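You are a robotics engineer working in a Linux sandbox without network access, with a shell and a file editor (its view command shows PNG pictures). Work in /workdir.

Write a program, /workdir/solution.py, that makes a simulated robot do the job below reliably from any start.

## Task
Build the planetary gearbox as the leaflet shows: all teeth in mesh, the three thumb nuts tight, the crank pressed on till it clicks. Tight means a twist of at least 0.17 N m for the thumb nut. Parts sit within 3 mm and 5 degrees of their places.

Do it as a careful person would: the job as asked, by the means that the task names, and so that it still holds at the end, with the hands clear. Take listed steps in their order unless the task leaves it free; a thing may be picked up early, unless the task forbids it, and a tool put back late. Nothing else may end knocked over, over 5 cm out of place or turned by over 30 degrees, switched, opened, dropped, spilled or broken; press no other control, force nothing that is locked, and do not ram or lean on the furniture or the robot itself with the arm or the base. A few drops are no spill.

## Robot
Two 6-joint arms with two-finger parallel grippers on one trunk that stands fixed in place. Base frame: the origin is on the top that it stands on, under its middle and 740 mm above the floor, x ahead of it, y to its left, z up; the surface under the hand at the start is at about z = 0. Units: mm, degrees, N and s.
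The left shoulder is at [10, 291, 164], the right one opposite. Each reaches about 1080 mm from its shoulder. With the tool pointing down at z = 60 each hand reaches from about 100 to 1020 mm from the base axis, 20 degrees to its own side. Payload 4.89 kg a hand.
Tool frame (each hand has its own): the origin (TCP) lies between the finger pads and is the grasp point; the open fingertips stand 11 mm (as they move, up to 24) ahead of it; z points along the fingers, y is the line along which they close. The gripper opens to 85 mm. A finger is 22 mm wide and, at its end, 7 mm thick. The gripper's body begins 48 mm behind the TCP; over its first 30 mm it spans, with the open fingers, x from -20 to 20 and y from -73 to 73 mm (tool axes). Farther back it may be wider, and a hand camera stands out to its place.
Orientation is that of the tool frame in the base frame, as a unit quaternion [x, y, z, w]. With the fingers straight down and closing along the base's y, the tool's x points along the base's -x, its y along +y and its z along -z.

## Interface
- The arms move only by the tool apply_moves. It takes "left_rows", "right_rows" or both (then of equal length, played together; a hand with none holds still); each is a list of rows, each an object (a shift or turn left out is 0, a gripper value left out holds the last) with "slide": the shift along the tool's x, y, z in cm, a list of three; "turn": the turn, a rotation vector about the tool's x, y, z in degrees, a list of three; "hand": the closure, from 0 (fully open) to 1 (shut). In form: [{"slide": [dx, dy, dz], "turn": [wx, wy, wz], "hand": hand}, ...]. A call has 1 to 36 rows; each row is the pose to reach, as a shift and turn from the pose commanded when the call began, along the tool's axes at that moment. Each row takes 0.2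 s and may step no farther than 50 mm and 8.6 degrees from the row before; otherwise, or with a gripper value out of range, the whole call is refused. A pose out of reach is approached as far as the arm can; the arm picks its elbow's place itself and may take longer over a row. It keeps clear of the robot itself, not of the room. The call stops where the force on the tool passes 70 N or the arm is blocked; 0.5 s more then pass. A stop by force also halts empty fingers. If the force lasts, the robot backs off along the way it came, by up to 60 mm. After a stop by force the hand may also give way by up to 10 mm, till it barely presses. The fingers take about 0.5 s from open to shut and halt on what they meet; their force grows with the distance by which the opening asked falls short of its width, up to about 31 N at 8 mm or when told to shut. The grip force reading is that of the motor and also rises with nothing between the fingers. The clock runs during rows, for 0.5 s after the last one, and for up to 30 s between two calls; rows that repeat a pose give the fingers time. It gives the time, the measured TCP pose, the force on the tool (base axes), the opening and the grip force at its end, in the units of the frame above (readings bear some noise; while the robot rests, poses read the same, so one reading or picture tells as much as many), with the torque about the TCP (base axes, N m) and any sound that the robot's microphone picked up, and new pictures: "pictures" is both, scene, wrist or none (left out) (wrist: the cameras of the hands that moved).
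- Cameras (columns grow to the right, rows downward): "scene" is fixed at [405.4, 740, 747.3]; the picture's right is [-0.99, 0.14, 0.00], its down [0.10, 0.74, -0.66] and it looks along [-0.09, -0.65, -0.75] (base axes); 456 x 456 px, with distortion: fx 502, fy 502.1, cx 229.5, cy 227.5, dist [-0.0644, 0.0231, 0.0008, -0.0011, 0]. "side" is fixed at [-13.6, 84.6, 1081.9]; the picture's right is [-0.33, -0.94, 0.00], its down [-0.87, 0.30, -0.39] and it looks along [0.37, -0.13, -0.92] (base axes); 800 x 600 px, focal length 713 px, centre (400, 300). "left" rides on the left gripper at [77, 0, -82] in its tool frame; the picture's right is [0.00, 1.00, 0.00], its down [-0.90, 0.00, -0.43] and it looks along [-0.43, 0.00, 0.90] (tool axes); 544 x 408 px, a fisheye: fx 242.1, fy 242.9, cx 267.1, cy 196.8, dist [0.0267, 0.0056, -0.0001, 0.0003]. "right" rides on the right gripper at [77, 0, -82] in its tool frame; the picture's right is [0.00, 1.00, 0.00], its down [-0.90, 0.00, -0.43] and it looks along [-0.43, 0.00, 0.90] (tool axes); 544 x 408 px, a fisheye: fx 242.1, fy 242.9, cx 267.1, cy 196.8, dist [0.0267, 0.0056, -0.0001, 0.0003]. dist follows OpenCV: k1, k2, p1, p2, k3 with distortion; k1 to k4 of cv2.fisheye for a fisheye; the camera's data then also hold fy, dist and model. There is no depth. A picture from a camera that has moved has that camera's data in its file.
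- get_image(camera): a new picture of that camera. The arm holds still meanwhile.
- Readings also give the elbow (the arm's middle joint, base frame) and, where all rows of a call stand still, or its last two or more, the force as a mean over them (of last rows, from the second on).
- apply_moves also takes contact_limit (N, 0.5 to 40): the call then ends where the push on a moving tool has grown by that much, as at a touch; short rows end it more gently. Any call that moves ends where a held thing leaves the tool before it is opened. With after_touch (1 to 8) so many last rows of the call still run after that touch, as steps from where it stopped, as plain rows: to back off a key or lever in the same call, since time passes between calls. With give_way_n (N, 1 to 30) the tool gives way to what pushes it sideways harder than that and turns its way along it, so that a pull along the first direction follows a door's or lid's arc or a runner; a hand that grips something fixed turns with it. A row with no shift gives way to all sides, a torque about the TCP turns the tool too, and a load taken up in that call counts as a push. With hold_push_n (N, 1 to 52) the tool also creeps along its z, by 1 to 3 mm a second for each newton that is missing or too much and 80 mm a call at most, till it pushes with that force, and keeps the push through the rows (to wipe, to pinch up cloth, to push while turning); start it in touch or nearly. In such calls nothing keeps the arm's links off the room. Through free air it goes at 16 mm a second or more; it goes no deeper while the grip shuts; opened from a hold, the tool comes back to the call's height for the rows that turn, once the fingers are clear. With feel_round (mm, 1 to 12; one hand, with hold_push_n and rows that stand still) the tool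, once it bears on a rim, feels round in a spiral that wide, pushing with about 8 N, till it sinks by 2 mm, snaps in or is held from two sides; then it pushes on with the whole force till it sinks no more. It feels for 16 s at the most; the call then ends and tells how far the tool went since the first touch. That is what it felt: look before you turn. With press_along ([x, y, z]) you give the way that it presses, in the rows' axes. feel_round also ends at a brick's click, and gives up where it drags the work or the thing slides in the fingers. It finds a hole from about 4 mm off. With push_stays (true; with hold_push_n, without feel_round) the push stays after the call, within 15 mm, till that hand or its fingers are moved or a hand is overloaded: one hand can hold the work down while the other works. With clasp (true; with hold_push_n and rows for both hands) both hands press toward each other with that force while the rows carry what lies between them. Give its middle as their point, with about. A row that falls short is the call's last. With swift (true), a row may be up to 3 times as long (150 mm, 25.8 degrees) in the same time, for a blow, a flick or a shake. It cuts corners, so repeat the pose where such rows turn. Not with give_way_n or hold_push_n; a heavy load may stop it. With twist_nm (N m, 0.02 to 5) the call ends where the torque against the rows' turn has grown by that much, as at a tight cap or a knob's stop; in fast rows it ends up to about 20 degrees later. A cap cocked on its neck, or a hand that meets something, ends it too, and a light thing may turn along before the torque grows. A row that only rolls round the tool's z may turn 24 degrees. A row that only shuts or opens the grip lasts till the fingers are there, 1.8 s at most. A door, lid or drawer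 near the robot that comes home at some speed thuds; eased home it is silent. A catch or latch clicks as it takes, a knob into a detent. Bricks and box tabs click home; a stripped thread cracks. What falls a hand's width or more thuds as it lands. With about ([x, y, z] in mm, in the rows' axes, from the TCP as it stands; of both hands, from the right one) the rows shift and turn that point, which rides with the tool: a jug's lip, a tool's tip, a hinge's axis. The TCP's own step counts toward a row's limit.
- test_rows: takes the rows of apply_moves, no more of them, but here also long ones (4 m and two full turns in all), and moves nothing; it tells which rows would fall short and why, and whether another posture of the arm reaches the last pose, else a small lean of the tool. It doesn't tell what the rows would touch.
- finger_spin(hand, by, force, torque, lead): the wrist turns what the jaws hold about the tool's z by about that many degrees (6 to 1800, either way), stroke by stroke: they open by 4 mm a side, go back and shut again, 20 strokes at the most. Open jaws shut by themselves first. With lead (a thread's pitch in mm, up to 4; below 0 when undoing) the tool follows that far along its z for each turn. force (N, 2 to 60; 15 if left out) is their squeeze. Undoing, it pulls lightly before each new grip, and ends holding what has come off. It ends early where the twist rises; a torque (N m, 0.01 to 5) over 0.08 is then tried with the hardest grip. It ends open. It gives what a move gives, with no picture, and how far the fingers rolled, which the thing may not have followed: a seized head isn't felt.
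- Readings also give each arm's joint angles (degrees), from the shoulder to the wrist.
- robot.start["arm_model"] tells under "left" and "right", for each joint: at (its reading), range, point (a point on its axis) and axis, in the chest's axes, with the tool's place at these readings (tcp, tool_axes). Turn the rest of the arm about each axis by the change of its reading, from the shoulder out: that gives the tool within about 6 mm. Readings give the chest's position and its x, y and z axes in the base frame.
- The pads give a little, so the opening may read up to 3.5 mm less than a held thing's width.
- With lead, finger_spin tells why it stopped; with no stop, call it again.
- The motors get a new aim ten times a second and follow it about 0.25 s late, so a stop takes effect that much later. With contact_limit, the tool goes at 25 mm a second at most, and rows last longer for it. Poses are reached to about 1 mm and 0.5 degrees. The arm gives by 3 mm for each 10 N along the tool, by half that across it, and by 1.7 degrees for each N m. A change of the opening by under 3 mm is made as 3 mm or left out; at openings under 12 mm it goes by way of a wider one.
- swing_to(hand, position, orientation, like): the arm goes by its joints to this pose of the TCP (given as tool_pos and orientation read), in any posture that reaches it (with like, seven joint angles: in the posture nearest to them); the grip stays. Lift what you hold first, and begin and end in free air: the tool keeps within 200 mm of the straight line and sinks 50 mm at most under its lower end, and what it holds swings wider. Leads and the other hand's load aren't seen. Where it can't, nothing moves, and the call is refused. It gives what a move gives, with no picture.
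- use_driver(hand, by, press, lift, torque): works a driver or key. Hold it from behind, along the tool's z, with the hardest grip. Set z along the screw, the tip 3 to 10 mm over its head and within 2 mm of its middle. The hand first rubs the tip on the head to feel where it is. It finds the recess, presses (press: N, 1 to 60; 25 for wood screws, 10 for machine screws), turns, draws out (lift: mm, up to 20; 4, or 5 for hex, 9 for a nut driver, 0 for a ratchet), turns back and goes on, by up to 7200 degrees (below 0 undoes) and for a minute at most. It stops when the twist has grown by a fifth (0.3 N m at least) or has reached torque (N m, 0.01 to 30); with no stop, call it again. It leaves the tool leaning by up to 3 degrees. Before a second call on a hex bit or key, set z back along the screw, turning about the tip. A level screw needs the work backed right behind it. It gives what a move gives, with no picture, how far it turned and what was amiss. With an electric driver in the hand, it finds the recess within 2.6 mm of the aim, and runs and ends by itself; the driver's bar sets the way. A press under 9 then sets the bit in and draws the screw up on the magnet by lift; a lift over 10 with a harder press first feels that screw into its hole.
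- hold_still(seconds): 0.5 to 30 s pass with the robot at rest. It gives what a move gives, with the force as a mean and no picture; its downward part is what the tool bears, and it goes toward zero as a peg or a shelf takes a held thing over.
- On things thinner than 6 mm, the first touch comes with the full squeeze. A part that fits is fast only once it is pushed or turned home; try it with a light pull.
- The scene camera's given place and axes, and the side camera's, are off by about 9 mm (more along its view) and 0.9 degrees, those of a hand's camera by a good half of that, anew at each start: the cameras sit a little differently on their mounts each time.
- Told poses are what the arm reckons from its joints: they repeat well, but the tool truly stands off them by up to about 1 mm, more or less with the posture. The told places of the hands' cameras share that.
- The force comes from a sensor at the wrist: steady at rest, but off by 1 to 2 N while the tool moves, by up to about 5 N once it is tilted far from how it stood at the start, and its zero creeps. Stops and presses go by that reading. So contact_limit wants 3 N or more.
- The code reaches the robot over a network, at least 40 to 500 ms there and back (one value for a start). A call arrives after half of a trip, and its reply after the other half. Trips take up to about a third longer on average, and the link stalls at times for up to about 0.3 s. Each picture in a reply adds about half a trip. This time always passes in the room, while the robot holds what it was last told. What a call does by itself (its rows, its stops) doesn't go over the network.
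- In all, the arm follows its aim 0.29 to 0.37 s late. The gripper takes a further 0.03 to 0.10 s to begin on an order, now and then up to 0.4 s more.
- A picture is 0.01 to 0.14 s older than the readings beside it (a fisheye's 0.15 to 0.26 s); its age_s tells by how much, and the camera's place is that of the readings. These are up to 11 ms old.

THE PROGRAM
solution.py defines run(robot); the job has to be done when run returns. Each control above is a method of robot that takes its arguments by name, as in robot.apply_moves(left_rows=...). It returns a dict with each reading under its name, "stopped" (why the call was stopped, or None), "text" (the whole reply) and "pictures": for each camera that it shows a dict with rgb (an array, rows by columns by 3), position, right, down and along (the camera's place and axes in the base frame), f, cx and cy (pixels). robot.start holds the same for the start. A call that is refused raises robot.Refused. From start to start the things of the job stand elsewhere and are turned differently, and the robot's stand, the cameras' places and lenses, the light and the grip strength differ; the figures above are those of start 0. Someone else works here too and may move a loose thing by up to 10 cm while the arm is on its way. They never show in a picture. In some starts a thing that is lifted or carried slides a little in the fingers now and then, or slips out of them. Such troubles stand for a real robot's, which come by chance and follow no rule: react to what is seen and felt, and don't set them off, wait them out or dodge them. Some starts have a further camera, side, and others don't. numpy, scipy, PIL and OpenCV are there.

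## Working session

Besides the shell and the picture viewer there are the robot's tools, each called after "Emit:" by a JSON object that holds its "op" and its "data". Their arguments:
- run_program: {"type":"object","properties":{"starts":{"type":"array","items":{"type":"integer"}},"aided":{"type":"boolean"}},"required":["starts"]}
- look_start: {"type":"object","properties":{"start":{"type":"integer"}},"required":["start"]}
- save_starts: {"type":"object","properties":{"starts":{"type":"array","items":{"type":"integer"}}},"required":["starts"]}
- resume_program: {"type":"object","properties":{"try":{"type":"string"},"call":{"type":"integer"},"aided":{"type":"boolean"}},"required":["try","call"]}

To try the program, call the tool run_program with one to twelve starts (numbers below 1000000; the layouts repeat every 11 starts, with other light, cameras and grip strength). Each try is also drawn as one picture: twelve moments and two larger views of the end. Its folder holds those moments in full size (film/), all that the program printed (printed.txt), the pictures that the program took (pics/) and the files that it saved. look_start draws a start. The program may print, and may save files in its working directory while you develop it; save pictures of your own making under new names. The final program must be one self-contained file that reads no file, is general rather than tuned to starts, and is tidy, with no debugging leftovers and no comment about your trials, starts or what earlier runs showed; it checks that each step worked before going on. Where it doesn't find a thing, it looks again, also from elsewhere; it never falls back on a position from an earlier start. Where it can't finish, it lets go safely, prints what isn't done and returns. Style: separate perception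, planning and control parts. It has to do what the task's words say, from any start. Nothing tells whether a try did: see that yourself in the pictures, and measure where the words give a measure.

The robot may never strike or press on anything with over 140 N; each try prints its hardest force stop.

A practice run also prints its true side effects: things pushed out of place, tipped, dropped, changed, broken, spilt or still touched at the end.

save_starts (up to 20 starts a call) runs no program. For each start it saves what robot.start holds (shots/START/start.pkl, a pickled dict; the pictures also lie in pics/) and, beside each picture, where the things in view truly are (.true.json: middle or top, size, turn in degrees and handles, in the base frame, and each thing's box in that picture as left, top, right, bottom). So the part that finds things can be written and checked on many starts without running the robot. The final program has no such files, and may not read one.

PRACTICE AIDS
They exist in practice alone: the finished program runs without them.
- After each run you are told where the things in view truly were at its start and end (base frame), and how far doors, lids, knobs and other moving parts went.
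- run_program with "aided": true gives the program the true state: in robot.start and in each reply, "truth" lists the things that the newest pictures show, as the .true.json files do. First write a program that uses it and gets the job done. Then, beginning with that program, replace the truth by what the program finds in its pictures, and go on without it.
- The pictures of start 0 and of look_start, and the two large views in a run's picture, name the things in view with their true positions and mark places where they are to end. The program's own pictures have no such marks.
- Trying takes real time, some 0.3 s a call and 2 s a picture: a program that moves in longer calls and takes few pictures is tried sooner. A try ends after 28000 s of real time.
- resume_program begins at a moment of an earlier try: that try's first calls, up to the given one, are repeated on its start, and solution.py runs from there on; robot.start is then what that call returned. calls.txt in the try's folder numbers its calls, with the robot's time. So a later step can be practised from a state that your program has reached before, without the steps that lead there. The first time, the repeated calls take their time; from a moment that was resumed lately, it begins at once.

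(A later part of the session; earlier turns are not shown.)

```bash
cd /workdir && cat dev/src/d_planning.py
```

```text
# ======================================================================================================
# Planning
# ======================================================================================================

class Chain:
    """Kinematics of one arm with its elbow up. The left arm is the mirror image of the right one."""

    def __init__(self, model, chest):
        points, axes = np.array(model['point']) + chest, np.array(model['axis'])
        self.side = float(np.sign(points[0, 1]))
        self.mirror = np.diag([1.0, -self.side, 1.0, 1.0])
        self.foot = points[0]
        self.upper, self.fore = (np.linalg.norm(np.cross(points[b] - points[a], axes[1])) for a, b in ((1, 3), (3, 4)))
        self.offset = abs((points[5] - points[0]) @ axes[1])
        self.wrist = abs((points[6] - points[5]) @ axes[5])
        self.hand = abs((np.array(model['tcp']) + chest - points[5]) @ axes[6])
        self.limits = np.delete(np.array(model['range'], float), 2, 0) + (1.5, -1.5)
        self.limits[4] = 25.0, 155.0        # away from the wrist's singular postures

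    def _frames(self, joints):
        steps = [pose(transform(self.mirror, self.foot), (0, 0, joints[0])),
                 pose((0, self.offset, 0), (0, joints[1], 0)),
                 pose((0, 0, self.upper), (0, joints[2], 0)),
                 pose((0, 0, self.fore), (0, -joints[3], 0)),
                 pose((self.wrist, 0, 0), (90.0 - joints[4], 0, 0)),
                 pose((0, 0, -self.hand), (0, 180, 0)) @ pose(turn=(0, 0, joints[5]))]
        return [self.mirror @ frame @ self.mirror for frame in itertools.accumulate(steps, np.matmul)]

    def tool(self, joints):
        return self._frames(joints)[-1]

    def joints(self, tool):
        """Joint angles that give this tool pose, or None."""
        tool = self.mirror @ tool @ self.mirror
        along = tool[:3, 2]
        wrist = tool[:3, 3] - self.hand * along - transform(self.mirror, self.foot)
        radius = np.hypot(wrist[0], wrist[1])
        if radius < self.offset + 10.0:
            return None
        swing = bearing(wrist) - np.degrees(np.arcsin(self.offset / radius))
        ahead, across = heading(swing), heading(swing + 90.0)
        link = unit(np.cross(along, across))
        out, up = (wrist - self.wrist * link) @ ahead, (wrist - self.wrist * link)[2]
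        cosine = (out ** 2 + up ** 2 - self.upper ** 2 - self.fore ** 2) / (2 * self.upper * self.fore)
        if abs(cosine) > 0.97:
            return None
        elbow = np.arccos(cosine)
        shoulder = np.arctan2(out, up) - np.arctan2(self.fore * np.sin(elbow), self.upper + self.fore * cosine)
        joints = np.degrees([0.0, shoulder, elbow, shoulder + elbow + np.arctan2(link[2], link @ ahead),
                             np.arccos(along @ across), np.arctan2(link @ tool[:3, 1], -link @ tool[:3, 0])])
        joints[0], joints[3] = wrap(swing), wrap(joints[3] - 100.0) + 100.0
        return joints if np.all((self.limits[:, 0] < joints) & (joints < self.limits[:, 1])) else None

    def balls(self, joints):
        """The links as balls: those from the pedestal to the elbow, and those from there to the wrist."""
        turret, upper, fore, first, second, _ = self._frames(joints)
        inward = -self.side
        near = [beads(turret, (0, 0, 30 - self.foot[2]), (0, 0, 40 - self.foot[2]), 76),
                beads(turret, (0, 0, -70), (0, 0, 15), 60), beads(turret, (0, 0, 0), (0, inward * 155, 0), 60),
                beads(upper, (0, 0, 0), (0, 0, self.upper), 50), beads(fore, (0, -inward * 130, 0), (0, 15 * inward, 0), 57)]
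        far = [beads(fore, (0, -inward * 127, 200), (0, -inward * 127, self.fore), 39),
               beads(first, (0, -inward * 145, 0), (0, 0, 0), 40), beads(first, (-10, 0, 0), (self.wrist, 0, 0), 40),
               beads(second, (0, 0, 20), (0, 0, -100), 40)]
        return np.vstack(near), np.vstack(far)


# ---- Keeping clear -----------------------------------------------------------------------------------

CAMERA_AND_PLUG = np.array([((38.0, -17.0, -126.0), (100.0, 17.0, -75.0)), ((-56.0, -25.0, -122.0), (-38.0, 25.0, -77.0))])
CAMERA_PLACE = np.array([77.0, 0.0, -82.0])
TRUNK = beads(np.eye(4), (0, 0, 0), (0, 0, 350), 38)
HOVER = 45.0                # height over a grip from which the hand goes straight down
TRAVEL_HEIGHTS = (112.0, 140.0, 180.0, 250.0, 330.0)        # over any loose part, wherever it may have got to
CORNERS = np.array(list(itertools.product((0, 1), repeat=3)))


def hand_boxes(opening):
    return np.concatenate([gripper_boxes(opening), CAMERA_AND_PLUG])


def lowest(boxes, frame):
    return transform(frame, boxes[:, CORNERS, np.arange(3)])[..., 2].min()


def box_gap(boxes, frame, balls, ample=15.0):
    """Least distance between boxes given in a frame and balls, or `ample` where it is greater."""
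    points, reach = frame[:3, :3].T @ (balls[:, :3] - frame[:3, 3]).T, balls[:, 3] + ample
    low, high = boxes[:, 0, :, None], boxes[:, 1, :, None]
    near = ((points > low.min(0) - reach) & (points < high.max(0) + reach)).all(0)
    points = np.ascontiguousarray(points[:, near])
    outside = np.maximum(low - points, points - high)
    distance = np.sqrt((np.maximum(outside, 0.0) ** 2).sum(1)) + np.minimum(outside.max(1), 0.0)
    return (distance - balls[near, 3]).min(initial=ample)


def ball_gap(these, those):
    return (cdist(these[:, :3], those[:, :3]) - these[:, 3, None] - those[:, 3]).min(initial=np.inf)


def line(start, end, step=40.0, turn_step=8.0):
    """Poses from after `start` to `end` on a straight line."""
    shift, turn = end[:3, 3] - start[:3, 3], turn_of(end @ inverse(start))
    count = int(np.ceil(max(np.linalg.norm(shift) / step, np.linalg.norm(turn) / turn_step, 0.5)))
    return [shifted(turned_about(start, start[:3, 3], share * turn), share * shift)
            for share in np.arange(1, count + 1) / count]


def nearest_on_path(path, tool):
    poses = path[:1] + [step for a, b in zip(path, path[1:]) for step in line(a, b, 0.1, 0.1)]
    return min(poses, key=lambda step: np.linalg.norm((step - tool)[:3, 3]) + np.linalg.norm(turn_of(step @ inverse(tool))))


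def sweep(chain, start, end):
    """Poses from after `start` to `end`, with all joints moving evenly; None if either is out of reach."""
    first, last = chain.joints(start), chain.joints(end)
    if first is None or last is None:
        return None
    poses = [chain.tool(joints) for joints in np.linspace(first, last, 13)]
    longest = max(len(line(a, b, 3.0, 0.6)) for a, b in zip(poses, poses[1:]))
    return [chain.tool(joints) for joints in np.linspace(first, last, longest + 1)[1:]]


class Room:
    """What one arm has to keep clear of: the table, the things on it, the other arm and its own links."""

    def __init__(self, chain, things, leaflet, other_arm):
        self.chain, self.leaflet = chain, leaflet
        self.robot = np.vstack([TRUNK, other_arm])
        self.other_arm = other_arm
        self.things = np.vstack([leaflet] + [balls_at(thing.points, 1.0) for thing in things])

    def gap(self, tool, opening, load=None):
        """How far the hand and its load (a thing in the tool's frame) stay from the table and the things.
        Minus infinity where the arm cannot take the pose."""
        joints = self.chain.joints(tool)
        if joints is None:
            return -np.inf
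        (near, far), boxes = self.chain.balls(joints), hand_boxes(opening)
        robot = np.vstack([near, self.robot])
        if (ball_gap(far, near) < 45.0 or ball_gap(near, self.other_arm) < 30.0 or (far[:, 2] - far[:, 3]).min() < 20.0
                or ball_gap(far, np.vstack([self.robot, self.leaflet])) < 25.0 or box_gap(boxes, tool, robot, 25.0) < 23.0):
            return -np.inf
        gap = min(lowest(boxes, tool), box_gap(boxes, tool, self.things))
        if load is not None:
            box, frame = np.array([(load.kind.solid.low, load.kind.solid.high)]), tool @ load.pose
            gap = min(gap, lowest(box, frame), box_gap(box, frame, self.things),
                      10.0 + (cdist(transform(tool, load.points[::8]), robot[:, :3]) - robot[:, 3]).min())
        return gap

    def allows(self, tool, opening, rise=HOVER):
        """Whether the hand can come straight down to this pose from `rise` above it."""
        return all(self.gap(shifted(tool, share * rise * UP), opening) > least
                   for share, least in ((0.0, 0.4), (1.0, 6.0), (0.5, 1.0), (0.2, 0.4)))

    def allows_spin(self, tool, opening):
        """Whether the wrist can make its strokes of half a turn, clockwise from this pose."""
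        poses = [tool @ pose(turn=(0, 0, turn)) for turn in np.arange(0.0, 181.0, 15.0)]
        return (all(self.gap(step, opening) > 0.4 for step in poses)
                and np.ptp([self.chain.joints(step)[5] for step in poses]) < 181.0)

    def routes(self, start, goal, opening, load=None):
        """Clear paths from start to goal, the lowest first: up, across by the joints, and down."""
        midway = tool_down(self.chain.foot * (1, 1, 0) + (350.0, -100.0 * self.chain.side, 0.0))
        heights = (0.0, 60.0, 90.0) * (flat_distance(start[:3, 3], goal[:3, 3]) < 90.0) + TRAVEL_HEIGHTS
        for via, height in itertools.product(([], [midway]), heights):
            stops = [at_height(stop, max(stop[2, 3], height)) for stop in (start, *via, goal)]
            sweeps = [sweep(self.chain, a, b) for a, b in zip(stops, stops[1:])]
            if all(poses is not None for poses in sweeps):
                across = sum(sweeps, [])
                up, down = (line(a, b) if abs(a[2, 3] - b[2, 3]) > 0.1 else []
                            for a, b in ((start, stops[0]), (stops[-1], goal)))
                least = min(12.0, max(0.0, min(self.gap(stop, opening, load) for stop in (stops[0], stops[-1])) - 1.0))
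                if (all(self.gap(tool, opening, load) > least for tool in across)
                        and all(self.gap(tool, opening, load) > 0.0 for tool in up + down)):
                    yield up + across + down

    def viewpoints(self, point, yaw, distance, opening, load=None, slant=5.0):
        """Tool poses from which the camera sees the point from about this distance, the fittest first.
        `slant` is how far toward the fingers the line of sight should lie from the tool's z."""
        options = itertools.product(np.arange(-180.0, 180.0, 30.0), (0.0, -20.0, -40.0, 20.0),
                                    (0.0, 12.0, 24.0, -15.0), (1.0, 1.25, 1.6))
        for turn, lean, more, farther in sorted(options, key=lambda option: np.abs(option) @ (0.01, 0.06, 0.04, 2.5)):
            angle = np.radians(slant + more)
            tool = tool_down((0, 0, 0), yaw + turn, lean)
            sight = farther * distance * tool[:3, :3] @ (-np.sin(angle), 0.0, np.cos(angle))
            tool = shifted(tool, point - sight - tool[:3, :3] @ CAMERA_PLACE)
            if slant + more < 31.0 and self.gap(tool, opening, load) > 10.0:
                screens = np.vstack([self.chain.balls(self.chain.joints(tool))[0], self.other_arm, self.leaflet])
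                if in_sight(point - sight, point - 0.2 * sight, screens + (0, 0, 0, 15.0)):
                    yield tool


# ---- Grips -------------------------------------------------------------------------------------------

@dataclass
class Handle:
    """A place to grip a part: an upright line midway between the pads, and the yaws that the tool may have there."""
    place: np.ndarray
    bottom: float
    top: float
    width: float
    yaws: tuple
    for_mounting: bool = False
    turn: tuple = (0, 0, 0)     # of the axes in which the handle is given, from the part's own

    @property
    def half_length(self):
        return (self.top - self.bottom) / 2

    def tool(self, yaw, lean=0.0):
        """The tool pose, in the part's frame, that has the handle's middle right between the fingertips."""
        middle = self.place + (self.bottom + self.half_length) * UP
        return pose(turn=self.turn) @ tool_down(middle, yaw, lean) @ pose(-fingertip_reach(self.width) * UP)


def across_faces(height, radius):
    """The handle for a part that lies on its side, with a pad on either end."""
    return Handle(np.array([0.0, height / 2, 0.0]), -radius, radius, height, (0.0, 180.0), turn=(90, 0, 0))


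ALL_ROUND = tuple(np.arange(0.0, 360.0, 15.0))
CENTRE = np.zeros(3)
HANDLES = {
    RING: [Handle(57.25 * heading(stud + offset), 3.0, 20.0, 12.0, (stud + offset - 90.0, stud + offset + 90.0), True)
           for stud in STUD_ANGLES for offset in (35.0, 45.0, 55.0, 65.0, 75.0, 85.0)],
    CARRIER: [Handle(30.0 * heading(angle), 1.5, 8.0, 20.0, (angle,), True) for angle in PIN_ANGLES]
    + [Handle(30.0 * heading(angle), 1.5, 8.0, 20.0, (angle + 180.0,)) for angle in PIN_ANGLES]
    + [Handle(place, 10.0, 27.0, 10.0, ALL_ROUND) for place in PIN_PLACES],
    PLANET: [Handle(CENTRE, 13.5, 24.0, 20.0, ALL_ROUND, True), Handle(CENTRE, 0.5, 11.5, 40.5, ALL_ROUND),
             across_faces(24.0, 9.0)],
    SUN: [Handle(CENTRE, 25.0, 41.0, 18.0, ALL_ROUND, True), Handle(CENTRE, 13.5, 29.0, 18.0, ALL_ROUND),
          Handle(CENTRE, 0.5, 11.5, 40.5, ALL_ROUND)],
    SPACER: [Handle(CENTRE, 2.0, 15.0, 15.0, ALL_ROUND, True), across_faces(15.0, 7.0)],
    BRIDGE: [Handle(CENTRE, 6.5, 14.0, 31.0, ALL_ROUND, True)]
    + [Handle(reach * heading(angle), 0.5, 5.0, 17.5, (angle, angle + 180.0)) for angle in STUD_ANGLES for reach in (35.0, 52.0)],
    NUT: [Handle(CENTRE, 3.0, 13.0, 23.5, ALL_ROUND, True), across_faces(13.0, 7.0)],
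    CRANK: [Handle(CENTRE, 2.0, 12.0, 24.0, (0.0, 180.0), True), Handle(np.array([37.8, 0.0, 0.0]), 16.0, 36.0, 14.0, ALL_ROUND),
            Handle(np.array([0.0, 6.0, 0.0]), -9.0, 9.0, 12.0, (0.0, 180.0), turn=(90, 0, 0))],
}
PAD_PLACES = np.array(list(itertools.product(np.arange(-12.0, 12.1, 1.5), [0.0], np.arange(-4.0, 9.1, 1.0))))


@dataclass(eq=False)
class Grip:
    tool: np.ndarray        # in the part's frame
    width: float
    cost: float = 0.0
    play: float = 12.0      # how much wider than the part the fingers are opened

    @property
    def opening(self):
        return self.width + self.play


def mounting_grips(kind):
    return [Grip(handle.tool(yaw) @ pose(handle.half_length * UP), handle.width)
            for handle in HANDLES[kind] if handle.for_mounting for yaw in handle.yaws]


def placings(handle, tool, frames):
    """Shifts of the tool, each with its cost, that bring enough of the handle between the pads and keep the hand off
    the table with the part in any of the frames: the best one, and the best two that reach less far down."""
    along = (inverse(tool) @ pose(turn=handle.turn))[:3, 2] * np.linspace(-1, 1, 21)[:, None] * handle.half_length
    from_tip = along - PAD_PLACES[:, None]
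    covered = ((np.abs(from_tip[..., 0]) < 10.2) & (from_tip[..., 2] < -0.7)).mean(1) * 2 * handle.half_length
    heights = [lowest(hand_boxes(handle.width + 2.0), frame @ tool) + PAD_PLACES @ (frame @ tool)[2, :3] for frame in frames]
    costs = 8.0 / np.clip(covered, 0.1, 12.0) + np.abs(PAD_PLACES[:, 0]) / 12.0 + np.abs(PAD_PLACES[:, 2] - 4.0) / 40.0
    usable = (covered > 3.0) & (np.min(heights, 0) > 1.3)
    for _ in range(3):
        if usable.any():
            best = np.where(usable, costs, np.inf).argmin()
            yield PAD_PLACES[best], costs[best]
            usable &= heights[0] > heights[0][best] + 2.0


def moving_grips(part, way):
    """Grips that fit the part and clear the table both as it lies and as it would lie in the given way."""
    own, frames = balls_at(part.kind.solid.sparse, 0.0), (part.pose, way)
    for handle in HANDLES[part.kind]:
        level = [yaw for yaw in handle.yaws if all(abs((frame @ handle.tool(yaw))[2, 1]) < 0.35 for frame in frames)]
        for yaw, lean in itertools.product(level, np.arange(-180.0, 180.0, 5.0)):
            tool = handle.tool(yaw, lean)
            ups = [(frame @ tool)[2, :3] for frame in frames]
            if all(-0.72 < up[0] < 0.87 and up[2] < 0 for up in ups):
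                slant = sum((up[0] / 0.6) ** 2 + (up[0] / 0.7) ** 6 + (up[1] / 0.15) ** 2 for up in ups)
                for shift, cost in placings(handle, tool, frames):
                    if box_gap(hand_boxes(handle.width + 2.0), tool @ pose(shift), own) > 0.7:
                        yield Grip(tool @ pose(shift), handle.width, slant + cost)
                        yield Grip(tool @ pose(shift), handle.width, slant + cost + 2.0, play=5.0)


# ---- Where the parts go ------------------------------------------------------------------------------

SEAT_HEIGHTS = {RING: 10.0, CARRIER: 10.0, PLANET: 18.0, SUN: 18.0, SPACER: 30.0, BRIDGE: 45.0, NUT: 50.0, CRANK: 59.0}


def vacant(places, parts):
    return [place for place in places if all(flat_distance(place, part.pose[:3, 3]) > 10.0 for part in parts)]


def seats(kind, scene):
    """The poses, all alike, in which the next part of this kind may sit in the gearbox."""
    base, height = scene.base, SEAT_HEIGHTS[kind]
    centre = base[:2, 3]
    if kind in (RING, CARRIER, BRIDGE):
        return [upright(*centre, height, yaw_of(base) + turn) for turn in (0.0, 120.0, 240.0)]
    turns = np.arange(0.0, 360.0, TOOTH_PITCH)
    if kind in (SPACER, NUT):
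        places = vacant(transform(base, STUD_PLACES), scene.mounted(kind))
        return [upright(*place[:2], height, turn) for place in places for turn in turns]
    if kind is CRANK:
        sun = scene.mounted(SUN)[0].pose
        return [upright(*sun[:2, 3], height, yaw_of(sun) + turn) for turn in turns[::3]]
    # The ring has three times a planet's teeth and the sun as many, which sets their turns by the carrier's.
    ring, carrier = yaw_of(scene.mounted(RING)[0].pose), scene.mounted(CARRIER)[0].pose
    orbit = yaw_of(carrier) + PIN_ANGLES[0] - ring
    if kind is SUN:
        return [upright(*centre, height, ring + TOOTH_PITCH / 2 + 4.0 * orbit + turn) for turn in turns]
    places = vacant(transform(carrier, PIN_PLACES), scene.mounted(PLANET))
    return [upright(*place[:2], height, ring - 2.0 * orbit + turn) for place in places for turn in turns]


def nearest_seat(kind, scene, frame):
    return min(seats(kind, scene), key=lambda seat: flat_distance(seat[:3, 3], frame[:3, 3])
               + abs(wrap(yaw_of(seat) - yaw_of(frame))) / 10.0)


def free_places(part, scene):
    """Points on the table before the robot with room all round for the part and the hand, the best first."""
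    taken = np.vstack([thing.points[::6, :2] for thing in scene.things() if thing is not part] + [scene.leaflet[:, :2]])
    places = np.array(list(itertools.product(np.arange(160.0, 521.0, 20.0), np.arange(-440.0, 441.0, 20.0))))
    spare = cdist(places, taken).min(1) - part.kind.solid.radius
    cost = np.linalg.norm(places - part.centre[:2], axis=1) / 250.0 - np.minimum(spare, 70.0) / 25.0
    chosen = []
    for index in np.argsort(cost):
        if spare[index] > 22.0 and all(flat_distance(places[index], place) > 35.0 for place in chosen):
            chosen.append(places[index])
    return chosen


@dataclass
class Plan:
    hand: str
    grip: Grip
    goal: np.ndarray        # the part's pose when it is let go
    mounts: bool


def strain(chain, tool):
    """How near the arm is to the ends of its range; it does not reach far over to the other arm's side."""
    joints = chain.joints(tool)
    if joints is None or tool[1, 3] * chain.side < -230.0:
        return np.inf
    return (joints[5] / 150.0) ** 4 + ((joints[2] - 120.0) / 45.0) ** 4


def seatings(kind, goals, rooms):
    """For each hand and grip, the goals into which they can set a part of this kind."""
    verdicts, found = {}, {}
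    for (hand, room), grip, goal in itertools.product(rooms.items(), mounting_grips(kind), goals):
        tool = goal @ grip.tool
        posture = hand, *np.round(tool[:2, 3]), round(tool_yaw(tool)) % 360
        if posture not in verdicts:
            verdicts[posture] = (strain(room.chain, tool) < np.inf and room.allows(tool, grip.width + 7.0, 80.0)
                                 and (kind is not NUT or room.allows_spin(tool, grip.opening)))
        if verdicts[posture]:
            found.setdefault((hand, grip), []).append(goal)
    return found


def plan_mounting(start, choices, rooms, tools):
    """The best of the seatings by which an upright part can be taken from where it stands, or None."""
    options = []
    for (hand, grip), goals in choices.items():
        chain, pick = rooms[hand].chain, start @ grip.tool
        cost = strain(chain, pick) + flat_distance(pick[:3, 3], chain.foot) / 100.0
        cost += abs(wrap(tool_yaw(pick) - tool_yaw(tools[hand]))) / 90.0 + flat_distance(pick[:3, 3], tools[hand][:3, 3]) / 400.0
        if cost < np.inf:
            costs = [strain(chain, goal @ grip.tool) + abs(wrap(yaw_of(goal) - yaw_of(start))) / 180.0
                     + flat_distance(goal[:3, 3], start[:3, 3]) / 50.0 for goal in goals]
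            options.append((cost + min(costs), Plan(hand, grip, goals[int(np.argmin(costs))], True)))
    return next((plan for _, plan in sorted(options, key=lambda option: option[0])
                 if rooms[plan.hand].allows(start @ plan.grip.tool, plan.grip.opening)), None)


def moves(part, ways, places, rooms, tools):
    """Plans by which the part can be put down on the table in one of the ways; a few for each good grip."""
    options = []
    for way in ways:
        for grip, (hand, room) in itertools.product(moving_grips(part, way), rooms.items()):
            pick = part.pose @ grip.tool
            cost = grip.cost + strain(room.chain, pick) + flat_distance(pick[:3, 3], room.chain.foot) / 150.0
            options.append((cost + abs(wrap(tool_yaw(pick) - tool_yaw(tools[hand]))) / 180.0, hand, grip, way))
    feasible = (option[1:] for option in sorted(options, key=lambda option: option[0])[:1200]
                if option[0] < np.inf and rooms[option[1]].allows(part.pose @ option[2].tool, option[2].opening))
    for hand, grip, way in itertools.islice(feasible, 8):
        room, turn = rooms[hand], tool_yaw(part.pose @ grip.tool) - tool_yaw(way @ grip.tool)
        turned = [upright(0, 0, 0, turn + more) @ way for more in (0.0, -45.0, 45.0, -90.0, 90.0, -135.0, 135.0)]
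        centred = [shifted(goal, Thing(part.kind, goal).centre * (-1, -1, 0)) for goal in turned]
        goals = (shifted(goal, (*place, 0.0)) for place in places for goal in centred)
        goals = itertools.islice((goal for goal in goals if strain(room.chain, goal @ grip.tool) < 1.0), 400)
        for goal in itertools.islice((goal for goal in goals if room.allows(goal @ grip.tool, grip.width + 12.0)), 20):
            yield Plan(hand, grip, goal, False)


def righting_ways(part):
    """Upright; and where that is more of a turn than the wrist can give, tipped by so little that the part comes to
    stand when it is let go."""
    tilt, axis = tilt_of(part.pose), unit(np.cross(part.pose[2, :3], UP))
    ways = [np.eye(4)]
    for tip in (15.0, 28.0, 45.0, 58.0) if 100.0 < tilt < 170.0 else ():
        ups = np.array([pose(turn=turn * axis)[2, :3] for turn in np.arange(0.0, tip + 12.0, 4.0)])
        if 70.0 < tilt - tip < 106.0 and np.all(np.diff(part.kind.solid.mass_heights(ups)) > 0):
            ways.append(on_table(part.kind, pose(turn=tip * axis)))
    return ways


def can_turn_on(part, rooms):
    """Whether a hand can take the part as it lies and stand it up, or at least lay it on its side."""
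    ways = righting_ways(part) + [way for way in fallen_poses(part.kind) if tilt_of(way) < tilt_of(part.pose) - 30.0]
    grips = itertools.islice((grip for way in ways for grip in moving_grips(part, way)), 0, 400, 4)
    return any(strain(room.chain, part.pose @ grip.tool) < 1.0 and room.allows(part.pose @ grip.tool, grip.width + 22.0)
               for grip in grips for room in rooms.values())


def plan_step(part, scene, rooms, tools):
    """How to mount the part, or else how to put it down so that it can be mounted, or turned further, or got at."""
    kind = part.kind
    choices = seatings(kind, seats(kind, scene), rooms)
    mounting = partial(plan_mounting, choices=choices, rooms=rooms, tools=tools)
    plan = mounting(part.pose) if part.standing else None
    if plan is not None or not choices:
        return plan
    places = free_places(part, scene)
    handy = list(itertools.islice((place for place in places
                                   if any(mounting(upright(*place, 0.0, yaw)) for yaw in (0, 90, 180, 270))), 25))
    for way in righting_ways(part):
        for plan in itertools.islice(moves(part, [way], handy, rooms, tools), 100):
            if mounting(levelled(plan.goal, 0.0)):
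                return plan
    fallen = [equivalents(kind, way) for way in sorted(fallen_poses(kind), key=tilt_of) if tilt_of(way) < 170.0]
    for ways in fallen + [[on_table(kind, part.pose)]]:
        plans = list(itertools.islice(moves(part, ways, places, rooms, tools), 20))
        plan = next((plan for plan in plans if can_turn_on(Thing(kind, plan.goal), rooms)), None)
        if plan is not None:
            return plan
    return plans[0] if plans else None
```

```bash
cd /workdir && cat dev/src/e_control.py dev/tail.py dev/load.py dev/off/ck.py; ls dev/off dev/x; ls
```

```text
# ======================================================================================================
# Control
# ======================================================================================================

THREAD_PITCH = 1.0
NUT_TORQUE = 0.23           # enough over what counts as tight, and under what would swing the loose base round


class Setback(Exception):
    """A step did not go as planned; it may be tried again."""


class Arm:
    """One arm with its gripper, camera and wrist sensor."""
    MOST_ROWS = 36

    def __init__(self, robot, hand):
        self.robot, self.hand = robot, hand
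        self.chain = Chain(robot.start['arm_model'][hand], np.array(robot.start['chest position']))
        self._read(robot.start)
        self.aim = self.tool        # the pose last commanded, from which the rows of a call count
        self.mount = Mount(inverse(self.tool) @ camera_pose(self._picture()))

    def _read(self, reply):
        self.reply = reply
        self.tool = pose(reply[self.hand + '_tool_pos'])
        self.tool[:3, :3] = Rotation.from_quat(reply[self.hand + '_orientation']).as_matrix()
        self.opening = reply[self.hand + '_grip_width']
        self.joints = np.delete(reply[self.hand + '_joint angles'], 2)

    def _call(self, control, **arguments):
        try:
            return control(**arguments)
        except self.robot.Refused as refusal:
            raise Setback(f'the {self.hand} arm refused an order ({refusal})') from refusal

    def _picture(self):
        return self._call(self.robot.get_image, camera=self.hand)['pictures'][self.hand]

    def _rows(self, poses, **extras):
        rows, turn = [], np.zeros(3)
        for target in poses:
            step = inverse(self.aim) @ target
            turn = continued(turn_of(step), turn)
            rows.append(dict(slide=(step[:3, 3] / 10).tolist(), turn=turn.tolist(), **extras))
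        return {self.hand + '_rows': rows}

    def reaches(self, path):
        """Whether the robot finds the whole path within reach and clear of itself."""
        spaced = path[::-1][::len(path) // self.MOST_ROWS + 1][::-1]
        return 'fall short' not in self._call(self.robot.test_rows, **self._rows(spaced))['text']

    def follow(self, path, closure=None, **options):
        """Moves through the poses. Returns whether the arm got to the end without being stopped."""
        extras = {} if closure is None else {'hand': float(np.clip(closure, 0.0, 1.0))}
        for first in range(0, len(path), self.MOST_ROWS):
            poses = path[first:first + self.MOST_ROWS]
            self._read(self._call(self.robot.apply_moves, **self._rows(poses, **extras), **options))
            if self.reply['stopped'] or 'out of reach' in self.reply['text']:
                self._halt(poses)
                return False
            self.aim = poses[-1]
        return True

    def _halt(self, poses):
        """Notes the pose that stays commanded after a call has ended early."""
        if "row's line" in self.reply['text']:
            self.aim = nearest_on_path([self.aim, *poses], self.tool)
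        else:
            self.aim = self.tool
        if 'left the tool' in self.reply['text']:
            raise Setback(f'a part slipped out of the {self.hand} hand')

    def travel(self, path, opening=None):
        """Moves through free air and comes to rest."""
        if not self.follow(path + path[-1:] * 2, None if opening is None else 1.0 - opening / 85.0):
            raise Setback(f'the {self.hand} arm was stopped on its way')
        # The arm lands round the commanded pose at random; what is left over time is an error in `aim`.
        shift, turn = (self.tool - self.aim)[:3, 3], turn_of(self.tool @ inverse(self.aim))
        share = 1.0 if max(np.linalg.norm(shift), np.linalg.norm(turn)) > 1.2 else 0.3
        self.aim = shifted(turned_about(self.aim, self.aim[:3, 3], share * turn), share * shift)

    def rise_to(self, z):
        for _ in range(2):
            if self.aim[2, 3] < z - 2.0:
                self.travel(line(self.aim, at_height(self.aim, z), 12.0))

    def feel(self, goal, limit, step):
        """Moves straight toward the goal till the push grows by `limit`. Returns whether it got there."""
        return self.follow(line(self.aim, goal, step), contact_limit=limit)

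    def push(self, force):
        """Pushes along the fingers with this force. Returns whether that made something click."""
        self.follow([self.aim] * 8, hold_push_n=force)
        self.aim = self.tool
        return any(sound in str(self.reply.get('heard')) for sound in ('snap', 'click'))

    def feel_round(self):
        """Pushes lightly while feeling for a hole. Returns whether the held part sank or is held by one."""
        self.follow([self.aim] * 8, hold_push_n=9.0, feel_round=2.5)
        self.aim = self.tool
        return 'sank' in (self.reply['stopped'] or '')

    def spin(self, by):
        """Turns a nut down its thread. Returns whether it has the twist asked for."""
        self._read(self._call(self.robot.finger_spin, hand=self.hand, by=by, torque=NUT_TORQUE, lead=THREAD_PITCH))
        self.aim = self.tool
        return 'torque asked for' in (self.reply['stopped'] or '')

    def set_opening(self, opening):
        self.follow([self.aim], 1.0 - opening / 85.0)

    def shut(self):
        self.follow([self.aim], 1.0)

    def holds(self, width):
        return -3.5 < self.opening - width < 2.5

    def look(self, screens):
        return View(self._picture(), self.mount, self.tool, self.opening, screens)


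# ---------------- DEV ONLY ----------------
import pickle as _pk, time as _time, traceback as _tb, os as _os
np.set_printoptions(suppress=True, precision=2, linewidth=170)
def show(T): return f'{T[:3,3].round(2)} yaw {yaw_of(T):.2f} tilt {tilt_of(T):.2f}'
def _pack(r):
    r = dict(r)
    if r.get('pictures'):
        r['pictures'] = {k: {**p, 'rgb': cv2.imencode('.png', np.asarray(p['rgb']), [cv2.IMWRITE_PNG_COMPRESSION, 1])[1]} for k, p in r['pictures'].items()}
    return r
class _Recorder:
    def __init__(s, robot):
        s._r = robot; s.start = robot.start; s.Refused = robot.Refused; s.log = []; s.trace = open('trace.txt', 'w')
    def __getattr__(s, name):
        if name.startswith('_'): raise AttributeError(name)
        def call(**kw):
            try:
                r = getattr(s._r, name)(**kw)
            except s.Refused as e:
                s.log.append((name, kw, {'refused': str(e)})); print(len(s.log), name, 'REFUSED', e, file=s.trace); raise
            s.log.append((name, kw, _pack(r)))
            h = kw.get('hand') or kw.get('camera') or ('left' if 'left_rows' in kw else 'right')
            opts = {k: (len(v) if k.endswith('_rows') else v) for k, v in kw.items()}
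            line_ = f'{len(s.log)} {name} {opts}'
            if h + '_tool_pos' in r and name != 'test_rows':
                line_ += f" t={r['clock']} p={r[h+'_tool_pos']} F={r[h+'_contact_force']} M={r[h+'_wrist_torque']} w={r[h+'_grip_width']} g={r[h+'_gripper_force']}"
            notes = [l for l in r.get('text', '').split('\n') if l and l != r.get('stopped') and 'joints allow' not in l and not l.startswith(('left_', 'right_', 'clock', 'chest'))]
            print(line_, ('STOP ' + str(r['stopped'])) if r.get('stopped') else '', ' | '.join(notes)[:400] if name != 'get_image' else '', file=s.trace, flush=True)
            return r
        return call
_REC = None
def note(*a):
    if _REC is not None and hasattr(_REC, 'trace'): print('   #', *a, file=_REC.trace, flush=True)
    else: print('   #', *a)
_main = run
class _TimeUp(BaseException): pass
def _watch(tid, done, limit=float(_os.environ.get('WATCH', 3900))):
    import ctypes
    t0 = _time.time(); n = -1; last = t0
    while not done.wait(2.0):
        now = _time.time()
        if len(_REC.log) != n: n = len(_REC.log); last = now
        if now - t0 > limit or now - last > 400:
            ctypes.pythonapi.PyThreadState_SetAsyncExc(ctypes.c_ulong(tid), ctypes.py_object(_TimeUp))
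            if not done.wait(120): _os._exit(3)
def run(robot):
    global _REC
    import threading
    _REC = _Recorder(robot); t0 = _time.time(); done = threading.Event()
    threading.Thread(target=_watch, args=(threading.get_ident(), done), daemon=True).start()
    try:
        _main(_REC)
    except (Exception, _TimeUp):
        print(_tb.format_exc()); note(_tb.format_exc())
    finally:
        done.set()
        _pk.dump((_pack(robot.start), _REC.log), open('rec.pkl', 'wb'))
        print('calls', len(_REC.log), 'real', round(_time.time() - t0), 'cpu', round(_time.process_time()))
def checkpoint(job):
    if job.scene is None: return ''
    n = len(getattr(_REC, 'log', [])) + _OFFSET; L = job.load
    d = dict(leaflet=job.scene.leaflet, base=job.scene.base, parts=[(p.kind.name, p.pose, p.mounted, p.fast, p.doubtful) for p in job.scene.parts],
             arms={h: {k: v for k, v in vars(a).items() if k not in ('robot', 'reply', 'chain', 'mount')} for h, a in job.arms.items()},
             mounts={h: (a.mount.told, a.mount.offset, a.mount.correction) for h, a in job.arms.items()}, n=n,
             load=None if L is None else (L.arm.hand, L.kind.name, L.place, (L.grip.tool, L.grip.width, L.grip.cost, L.grip.play), L.pose, L.seen),
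             extra={k: v for k, v in vars(job).items() if k not in ('arms', 'scene', 'load')}, start=_START or {**_REC.start, 'pictures': {}})
    if hasattr(_REC, 'trace'): _pk.dump(d, open(f'ck{n}.pkl', 'wb'))
    return f'checkpoint {n}'
_OFFSET = 0; _START = None
def restore(robot, path):
    global _OFFSET, _START
    d = _pk.load(open(path, 'rb')); _OFFSET = d['n']; _START = {**d['start'], 'pictures': {}}
    job = Job.__new__(Job); job.arms = {}; job.load = job.lost_at = None; job.calibrated = True; job.setbacks = Counter(); job.rounds = Counter(); vars(job).update(d.get('extra', {}))
    KK = {k.name: k for k in LOOSE_KINDS}
    for h in HANDS:
        a = job.arms[h] = Arm.__new__(Arm); vars(a).update(d['arms'][h]); a.robot = robot; a.mount = Mount(*d['mounts'][h])
        a.chain = Chain(d['start']['arm_model'][h], np.array(d['start']['chest position']))
    job.scene = Scene(np.eye(4)); job.scene.leaflet = d['leaflet']; job.scene.base = d['base']
    job.scene.parts = [Thing(KK[n], *r) for n, *r in d['parts']]
    if d.get('load'):
        h, n, p, g, lp, ls = d['load']; job.load = Load(job.arms[h], KK[n], Grip(*g), lp, ls, p)
    return job
import glob,pickle,sys,time
_src=''.join(open(f).read() for f in sorted(glob.glob('/workdir/dev/'+__import__('os').environ.get('SRC','src')+'/*.py')))
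open('/tmp/_all.py','w').write(_src)
exec(compile(_src,'/tmp/_all.py','exec'))
import vis
np.set_printoptions(suppress=True,precision=2,linewidth=170)
def overlay(view,things,size=300,pad=14,others=(),reach=2):
    es=[visible_edges(t,view,others,t.kind.creases) for t in things]
    uv=np.vstack([e[1] for e in es]); cr=np.concatenate([e[3] for e in es])
    if not len(uv): return np.zeros((10,10,3),np.uint8)
    lo=np.maximum(uv.min(0).astype(int)-pad,0); hi=uv.max(0).astype(int)+pad
    sc=size/max(hi-lo)
    rgb=np.clip(view.image*170*(0.6+0.4*view.free[...,None]),0,255).astype(np.uint8)
    im=cv2.resize(rgb[lo[1]:hi[1],lo[0]:hi[0]],None,fx=sc,fy=sc,interpolation=cv2.INTER_CUBIC)
    for p,c in zip((uv-lo+.5)*sc-.5,cr):
        x,y=np.round(p).astype(int)
        if 0<=y<im.shape[0] and 0<=x<im.shape[1]: im[max(y-1,0):y+1,max(x-1,0):x+1]=(255,0,255) if c else (0,255,0)
    return im
def show(T): return f'{T[:3,3].round(2)} yaw {yaw_of(T):.2f} tilt {tilt_of(T):.2f}'
def unpack(r):
    r=dict(r)
    if r.get('pictures'): r['pictures']={k:{**p,'rgb':cv2.imdecode(p['rgb'],1)} for k,p in r['pictures'].items()}
    return r
def load_rec(name):
    s,log=pickle.load(open(glob.glob(f'/workdir/runs/{name}*/rec.pkl')[0] if '_' not in name else f'/workdir/runs/{name}/rec.pkl','rb')); return unpack(s),log
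def tool_of(r,h):
    t=pose(r[h+'_tool_pos']); t[:3,:3]=Rotation.from_quat(r[h+'_orientation']).as_matrix(); return t
def ck_views(name,ck):
    d=pickle.load(open(ck,'rb')); M={h:Mount(*d['mounts'][h]) for h in HANDS}; s,log=load_rec(name); last=s; out={}
    for i,(n,kw,r) in enumerate(log,1):
        if n=='get_image':
            h=kw['camera']; out[i]=(lambda r=r,h=h,last=last: View(unpack(r)['pictures'][h],M[h],tool_of(last,h),last[h+'_grip_width'],np.zeros((0,4))))
        elif 'left_tool_pos' in r: last=r
    return out,d
def rec_views(name):
    """{call number: (hand, View)}"""
    s,log=load_rec(name); M={}; last=s; out={}
    for i,(n,kw,r) in enumerate(log,1):
        if n=='get_image':
            h=kw['camera']; p=unpack(r)['pictures'][h]
            if h not in M:
                T=pose(s[h+'_tool_pos']); T[:3,:3]=Rotation.from_quat(s[h+'_orientation']).as_matrix(); M[h]=Mount(inverse(T)@camera_pose(p))
            else: out[i]=(h,View(p,M[h],tool_of(last,h),last[h+'_grip_width'],np.zeros((0,4))))
        elif 'left_tool_pos' in r: last=r
    return out,M
def note(*a): print('   #',*a)
def rgb(view): return np.clip(view.image*170*(0.6+0.4*view.free[...,None]),0,255).astype(np.uint8)
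K={k.name:k for k in LOOSE_KINDS}
def zoom(v,p,w,n=400,gain=150):
    c=v.project(np.array(p,float)); h=w*v.pixels_per_mm(np.array(p,float))/2
    M=np.array([[2*h/n,0,c[0]-h],[0,2*h/n,c[1]-h]])
    return cv2.warpAffine(np.clip(v.image*gain,0,255).astype(np.uint8),M,(n,n),flags=cv2.INTER_CUBIC|cv2.WARP_INVERSE_MAP)
import sys; sys.path.insert(0,'/workdir/dev')
from load import *
import load
def job_of(path):
    d=pickle.load(open(path,'rb')); job=Job.__new__(Job); job.arms={}; job.load=job.lost_at=None; job.calibrated=True; job.setbacks=Counter(); vars(job).update(d.get('extra',{}))
    for h in HANDS:
        a=job.arms[h]=Arm.__new__(Arm); vars(a).update(d['arms'][h]); a.mount=Mount(*d['mounts'][h])
        a.chain=Chain(d['start']['arm_model'][h],np.array(d['start']['chest position']))
    job.scene=Scene(np.eye(4)); job.scene.leaflet=d['leaflet']; job.scene.base=d['base']
    job.scene.parts=[Thing(K[n],*r) for n,*r in d['parts']]
    if d.get('load'):
        h,n,p,g,lp,ls=d['load']; job.load=Load(job.arms[h],K[n],Grip(*g),lp,ls,p)
    return job
dev/off:
020_start0.calls.pkl
020_start1.calls.pkl
020_start8.calls.pkl
ck.py
hand.py
lay_job.py
names.py
plan.py
plan2.py
replay.py
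scene0.pkl
scene1.pkl
scene10.pkl
scene2.pkl
scene3.pkl
scene4.pkl
scene5.pkl
scene6.pkl
scene7.pkl
scene8.pkl
scene9.pkl
survey.py
track.py

dev/x:
crank1.py
crank2.py
crank3.py
nut1.py
nut2.py
nut3.py
nut4.py
nut5.py
survey.py
touch.py
dev
pics
runs
shots
solution.py
start0
```

```bash
cd /workdir && ls runs | tail -14; ls runs/022_start111 | head -60; cat dev/tr.sh; grep -n "=====\|SETBACK" runs/022_start111/trace.txt | cut -c1-150 | head -40
```

```text
021_start3
021_start4
021_start6
022_start110
022_start111
022_start112
022_start113
022_start114
022_start115
022_start116
022_start117
022_start118
022_start119
022_start120
calls.txt
ck105.pkl
ck114.pkl
ck135.pkl
ck156.pkl
ck177.pkl
ck198.pkl
ck225.pkl
ck246.pkl
ck267.pkl
ck285.pkl
ck294.pkl
ck315.pkl
ck338.pkl
ck362.pkl
ck379.pkl
ck397.pkl
ck412.pkl
ck421.pkl
ck430.pkl
ck440.pkl
ck449.pkl
ck458.pkl
ck467.pkl
ck477.pkl
ck486.pkl
ck495.pkl
ck504.pkl
ck514.pkl
ck523.pkl
ck532.pkl
ck541.pkl
ck551.pkl
ck560.pkl
ck569.pkl
ck579.pkl
ck588.pkl
ck634.pkl
ck643.pkl
ck65.pkl
ck653.pkl
ck755.pkl
ck764.pkl
ck773.pkl
ck783.pkl
ck89.pkl
film
film.png
pics
printed.txt
rec.pkl
solution.py
trace.txt
#!/bin/bash
# tr.sh RUN [from] [to]: compact trace
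f=$(ls -d /workdir/runs/$1*|head -1)/trace.txt
grep -v "test_rows.*every row" $f | awk -v a=${2:-0} -v b=${3:-99999} '{ if ($1 ~ /^[0-9]+$/) n=$1; if (n>=a && n<=b) print }' | sed "s/apply_moves //; s/'//g; s/_rows//; s/get_image {camera: /pic /; s/contact_limit/cl/" | sed -E "s/ ?(left|right) joints allow a turn about the tools z of: \[[^]]*\]//g; s/the force on the tool changed by as much as was asked; the commanded pose now lies on the rows line, as far along as the tool got/TOUCH/; s/stopped in row/row/" | cut -c1-${W:-230}
3:   # ===== (0, 0) ring gear 
83:   # ===== (0, 0) ring gear checkpoint 65
121:   # ===== (1, 0) planet carrier checkpoint 89
143:   # ===== (1, 0) planet carrier checkpoint 105
155:   # ===== (1, 0) planet carrier checkpoint 114
192:   # ===== (2, 0) planet gear checkpoint 135
231:   # ===== (3, 0) planet gear checkpoint 156
270:   # ===== (4, 0) planet gear checkpoint 177
309:   # ===== (5, 0) sun gear checkpoint 198
357:   # ===== (6, 0) spacer checkpoint 225
396:   # ===== (7, 0) spacer checkpoint 246
433:   # ===== (8, 0) spacer checkpoint 267
457:   # ===== (8, 0) spacer checkpoint 285
469:   # ===== (8, 0) spacer checkpoint 294
506:   # ===== (9, 0) bearing bridge checkpoint 315
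545:   # ===== (10, 0) thumb nut checkpoint 338
582:   # ===== (11, 0) thumb nut checkpoint 362
606:   # SETBACK the thumb nut is not where it was checkpoint 379 
607:   # ===== (10, 0) thumb nut checkpoint 379
631:   # ===== (10, 0) thumb nut checkpoint 397
652:   # ===== (10, 0) thumb nut checkpoint 412
664:   # ===== (10, 0) thumb nut checkpoint 421
675:   # ===== (10, 0) thumb nut checkpoint 430
689:   # ===== (10, 0) thumb nut checkpoint 440
702:   # ===== (10, 0) thumb nut checkpoint 449
714:   # ===== (10, 0) thumb nut checkpoint 458
726:   # ===== (10, 0) thumb nut checkpoint 467
738:   # ===== (10, 0) thumb nut checkpoint 477
750:   # ===== (10, 0) thumb nut checkpoint 486
762:   # ===== (10, 0) thumb nut checkpoint 495
774:   # ===== (10, 0) thumb nut checkpoint 504
787:   # ===== (10, 0) thumb nut checkpoint 514
798:   # ===== (10, 0) thumb nut checkpoint 523
811:   # ===== (10, 0) thumb nut checkpoint 532
823:   # ===== (10, 0) thumb nut checkpoint 541
837:   # ===== (10, 0) thumb nut checkpoint 551
849:   # ===== (10, 0) thumb nut checkpoint 560
861:   # ===== (10, 0) thumb nut checkpoint 569
873:   # ===== (10, 0) thumb nut checkpoint 579
886:   # ===== (10, 0) thumb nut checkpoint 588
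```

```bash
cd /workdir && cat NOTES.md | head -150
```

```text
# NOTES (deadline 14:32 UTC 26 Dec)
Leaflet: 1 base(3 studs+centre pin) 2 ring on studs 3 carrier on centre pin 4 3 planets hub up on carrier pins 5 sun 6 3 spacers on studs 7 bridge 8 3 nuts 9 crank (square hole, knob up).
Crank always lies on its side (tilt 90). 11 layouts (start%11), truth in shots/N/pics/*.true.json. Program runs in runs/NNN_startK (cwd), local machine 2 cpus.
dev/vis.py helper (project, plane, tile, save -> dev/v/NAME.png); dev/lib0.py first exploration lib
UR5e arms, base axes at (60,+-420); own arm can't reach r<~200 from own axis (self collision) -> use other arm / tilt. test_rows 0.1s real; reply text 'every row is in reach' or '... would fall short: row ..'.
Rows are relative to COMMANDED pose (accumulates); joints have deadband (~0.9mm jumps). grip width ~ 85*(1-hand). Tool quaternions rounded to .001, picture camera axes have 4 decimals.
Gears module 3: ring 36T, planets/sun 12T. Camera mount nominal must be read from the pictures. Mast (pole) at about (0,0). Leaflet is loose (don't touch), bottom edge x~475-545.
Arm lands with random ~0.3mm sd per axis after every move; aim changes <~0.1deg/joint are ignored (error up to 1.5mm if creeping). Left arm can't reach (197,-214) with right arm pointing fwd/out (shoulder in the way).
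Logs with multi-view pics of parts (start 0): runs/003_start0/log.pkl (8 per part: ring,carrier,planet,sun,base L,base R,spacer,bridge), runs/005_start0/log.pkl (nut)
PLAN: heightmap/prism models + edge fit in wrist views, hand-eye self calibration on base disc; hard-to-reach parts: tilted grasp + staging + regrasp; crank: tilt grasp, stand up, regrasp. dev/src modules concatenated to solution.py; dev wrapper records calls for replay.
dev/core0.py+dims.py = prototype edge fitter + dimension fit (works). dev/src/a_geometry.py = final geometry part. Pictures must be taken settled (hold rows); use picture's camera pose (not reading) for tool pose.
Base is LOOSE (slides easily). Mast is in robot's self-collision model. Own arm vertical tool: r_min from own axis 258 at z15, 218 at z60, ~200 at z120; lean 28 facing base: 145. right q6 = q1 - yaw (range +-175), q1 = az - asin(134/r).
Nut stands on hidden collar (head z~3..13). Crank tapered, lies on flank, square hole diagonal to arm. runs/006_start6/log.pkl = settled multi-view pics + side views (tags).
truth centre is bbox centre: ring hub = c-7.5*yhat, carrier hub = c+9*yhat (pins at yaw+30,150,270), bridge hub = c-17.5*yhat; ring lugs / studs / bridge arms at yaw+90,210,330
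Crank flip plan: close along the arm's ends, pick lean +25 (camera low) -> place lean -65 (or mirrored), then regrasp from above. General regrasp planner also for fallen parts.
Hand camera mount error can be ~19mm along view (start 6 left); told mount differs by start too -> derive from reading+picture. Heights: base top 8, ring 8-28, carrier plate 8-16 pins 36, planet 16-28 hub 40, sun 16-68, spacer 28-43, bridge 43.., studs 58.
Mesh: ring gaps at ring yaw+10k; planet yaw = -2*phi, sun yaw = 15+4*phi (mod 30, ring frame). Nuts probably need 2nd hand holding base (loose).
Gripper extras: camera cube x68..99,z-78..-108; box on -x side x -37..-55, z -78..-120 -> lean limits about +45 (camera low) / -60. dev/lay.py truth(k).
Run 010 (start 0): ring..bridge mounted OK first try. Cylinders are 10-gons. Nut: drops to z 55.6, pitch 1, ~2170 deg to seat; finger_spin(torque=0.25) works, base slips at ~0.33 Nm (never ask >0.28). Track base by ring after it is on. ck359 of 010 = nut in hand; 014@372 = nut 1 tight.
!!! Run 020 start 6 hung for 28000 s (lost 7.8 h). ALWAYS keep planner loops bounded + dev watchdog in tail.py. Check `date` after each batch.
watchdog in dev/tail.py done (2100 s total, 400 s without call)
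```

```bash
cd /workdir && W=200 dev/tr.sh 022_start111 362 400 | head -70
```

```text
362 pic left}  
   #     ring gear [297.39  92.58   9.68] yaw 39.26 tilt 0.00 0.77 449 moved [-0.21  0.11 -0.32]
   # seated thumb nut [-0.12  0.04  0.04] 0.1 0.91 114
   # ===== (11, 0) thumb nut checkpoint 362
364 {left: 36} t=636.8 p=[366.3, 104.3, 128.3] F=[-1.1, -1.1, -0.6] M=[0.15, -0.13, 0.0] w=35.5 g=0.1  
365 pic left}  
   #     ring gear [297.98  92.66   9.67] yaw 39.30 tilt 0.00 0.82 840 moved [ 0.59  0.08 -0.33]
   # seated thumb nut [-0.33  0.21 -0.84] -0.2 0.96 121
366 {left: 12, cl: 6.0} t=640.7 p=[366.4, 104.3, 81.9] F=[-0.8, -1.2, 0.0] M=[0.15, -0.08, 0.0] w=35.5 g=0.1  
367 finger_spin {hand: left, by: 1080.0, torque: 0.23, lead: 1.0} t=704.3 p=[365.6, 103.5, 78.7] F=[-1.1, -1.1, -0.2] M=[0.16, -0.14, -0.01] w=34.8 g=0.0  fingers rolled: 1080.0 | strokes: 7
368 {left: 1} t=705.3 p=[365.6, 103.5, 78.7] F=[-1.4, -1.2, 0.1] M=[0.17, -0.18, -0.01] w=34.8 g=0.1  
369 {left: 6} t=707.3 p=[365.5, 103.3, 123.6] F=[-1.7, -1.4, -0.3] M=[0.18, -0.21, -0.01] w=34.8 g=0.2  
371 {left: 17} t=712.6 p=[366.5, 104.0, 127.1] F=[-1.7, -0.8, -0.5] M=[0.1, -0.21, 0.0] w=34.8 g=0.0  
372 pic left}  
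   #     ring gear [298.31  92.03  10.08] yaw 39.23 tilt 0.00 0.83 855 moved [ 0.33 -0.63  0.08]
   # seated thumb nut [-0.23 -0.03 -2.34] -0.3 0.98 123
373 {left: 12, cl: 6.0} t=716.6 p=[366.3, 103.3, 79.8] F=[-1.5, -1.3, 0.1] M=[0.18, -0.19, 0.02] w=34.8 g=0.0  
374 finger_spin {hand: left, by: 1080.0, torque: 0.23, lead: 1.0} t=774.3 p=[366.5, 103.4, 77.6] F=[-1.4, -0.6, -0.2] M=[0.09, -0.18, -0.01] w=34.8 g=0.1 STOP the twist at the wrist rose to the torque
375 {left: 1} t=775.3 p=[366.5, 103.4, 77.6] F=[-1.5, -0.8, -0.4] M=[0.13, -0.17, -0.01] w=34.8 g=0.1  
376 {left: 6} t=777.3 p=[365.9, 103.4, 122.9] F=[-1.6, -1.3, -0.2] M=[0.19, -0.21, 0.0] w=34.8 g=0.0  
378 {left: 6} t=780.8 p=[366.0, 103.3, 124.8] F=[-1.4, -1.0, -0.6] M=[0.14, -0.18, -0.01] w=34.8 g=0.0  
379 pic left}  
   #     ring gear [297.69 101.42   9.98] yaw 40.84 tilt 0.00 0.63 705 moved [-0.63  9.39 -0.02]
   # seated thumb nut [-0.02 -0.54  0.85] -0.0 0.02 3
   # SETBACK the thumb nut is not where it was checkpoint 379 
   # ===== (10, 0) thumb nut checkpoint 379
381 {left: 5} t=783.3 p=[416.9, 99.6, 186.4] F=[-1.3, -1.1, -0.3] M=[0.15, -0.16, -0.01] w=34.8 g=0.0  
382 pic left}  
384 {left: 15} t=787.6 p=[351.5, 66.5, 156.3] F=[-0.7, -1.2, -0.3] M=[0.2, -0.07, 0.02] w=34.8 g=0.0  
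385 pic left}  
387 {left: 27} t=794.4 p=[378.9, 162.1, 156.4] F=[-1.4, -1.5, 0.0] M=[0.22, -0.2, -0.01] w=34.8 g=0.0  
388 pic left}  
   #     ring gear [297.66 101.56   9.98] yaw 40.90 tilt 0.00 0.61 1594 moved [-0.03  0.14 -0.02]
   # spot [365. 100.  58.] 0.88
390 {left: 6} t=798.8 p=[347.5, 40.6, 144.3] F=[-1.1, -0.9, -0.7] M=[0.12, -0.11, 0.01] w=34.8 g=0.0  
391 pic left}  
393 {left: 15} t=803.1 p=[362.9, 100.5, 125.4] F=[-1.5, -1.4, -0.4] M=[0.18, -0.19, 0.0] w=34.8 g=0.0  
394 pic left}  
396 {left: 27} t=809.8 p=[367.7, 99.4, 125.6] F=[-1.2, -1.3, -0.8] M=[0.19, -0.14, 0.0] w=34.8 g=0.1  
397 pic left}  
   #     ring gear [297.48 101.6   10.04] yaw 40.86 tilt 0.00 0.66 1795 moved [-0.17  0.04  0.04]
   # candidates [(0, [366.0, 103.0, 57.0], 3, 1066, 0.89), (0, [366.0, 103.0, 57.0], 3, 1065, 0.89), (0, [366.0, 103.0, 57.0], 4, 1062, 0.88), (0, [366.0, 103.0, 58.0], 177, 1030, 0.89)]
   # examined thumb nut [365. 100.  58.] ([366.38 102.96  49.97] yaw 7.33 tilt 3.09, 0.89, 316)
   # ===== (10, 0) thumb nut checkpoint 397
   # plan thumb nut left False part [366.38 102.96  49.97] yaw 7.33 tilt 3.09 pick yaw -113 tilt 3 goal [439.99  19.98   0.  ] yaw 7.37 tilt 0.00 tilt 0
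399 {left: 14} t=827.1 p=[342.1, 45.1, 139.7] F=[-0.9, -0.8, -0.4] M=[0.13, -0.09, 0.0] w=34.8 g=0.1  
400 pic left}  
   # top fit [366.38 102.82  49.97] yaw 6.75 tilt 3.09 0.92 101
   # plan thumb nut left False part [366.38 102.82  49.97] yaw 6.75 tilt 3.09 pick yaw -113 tilt 3 goal [439.99  19.98   0.  ] yaw 6.78 tilt 0.00 tilt 0
```

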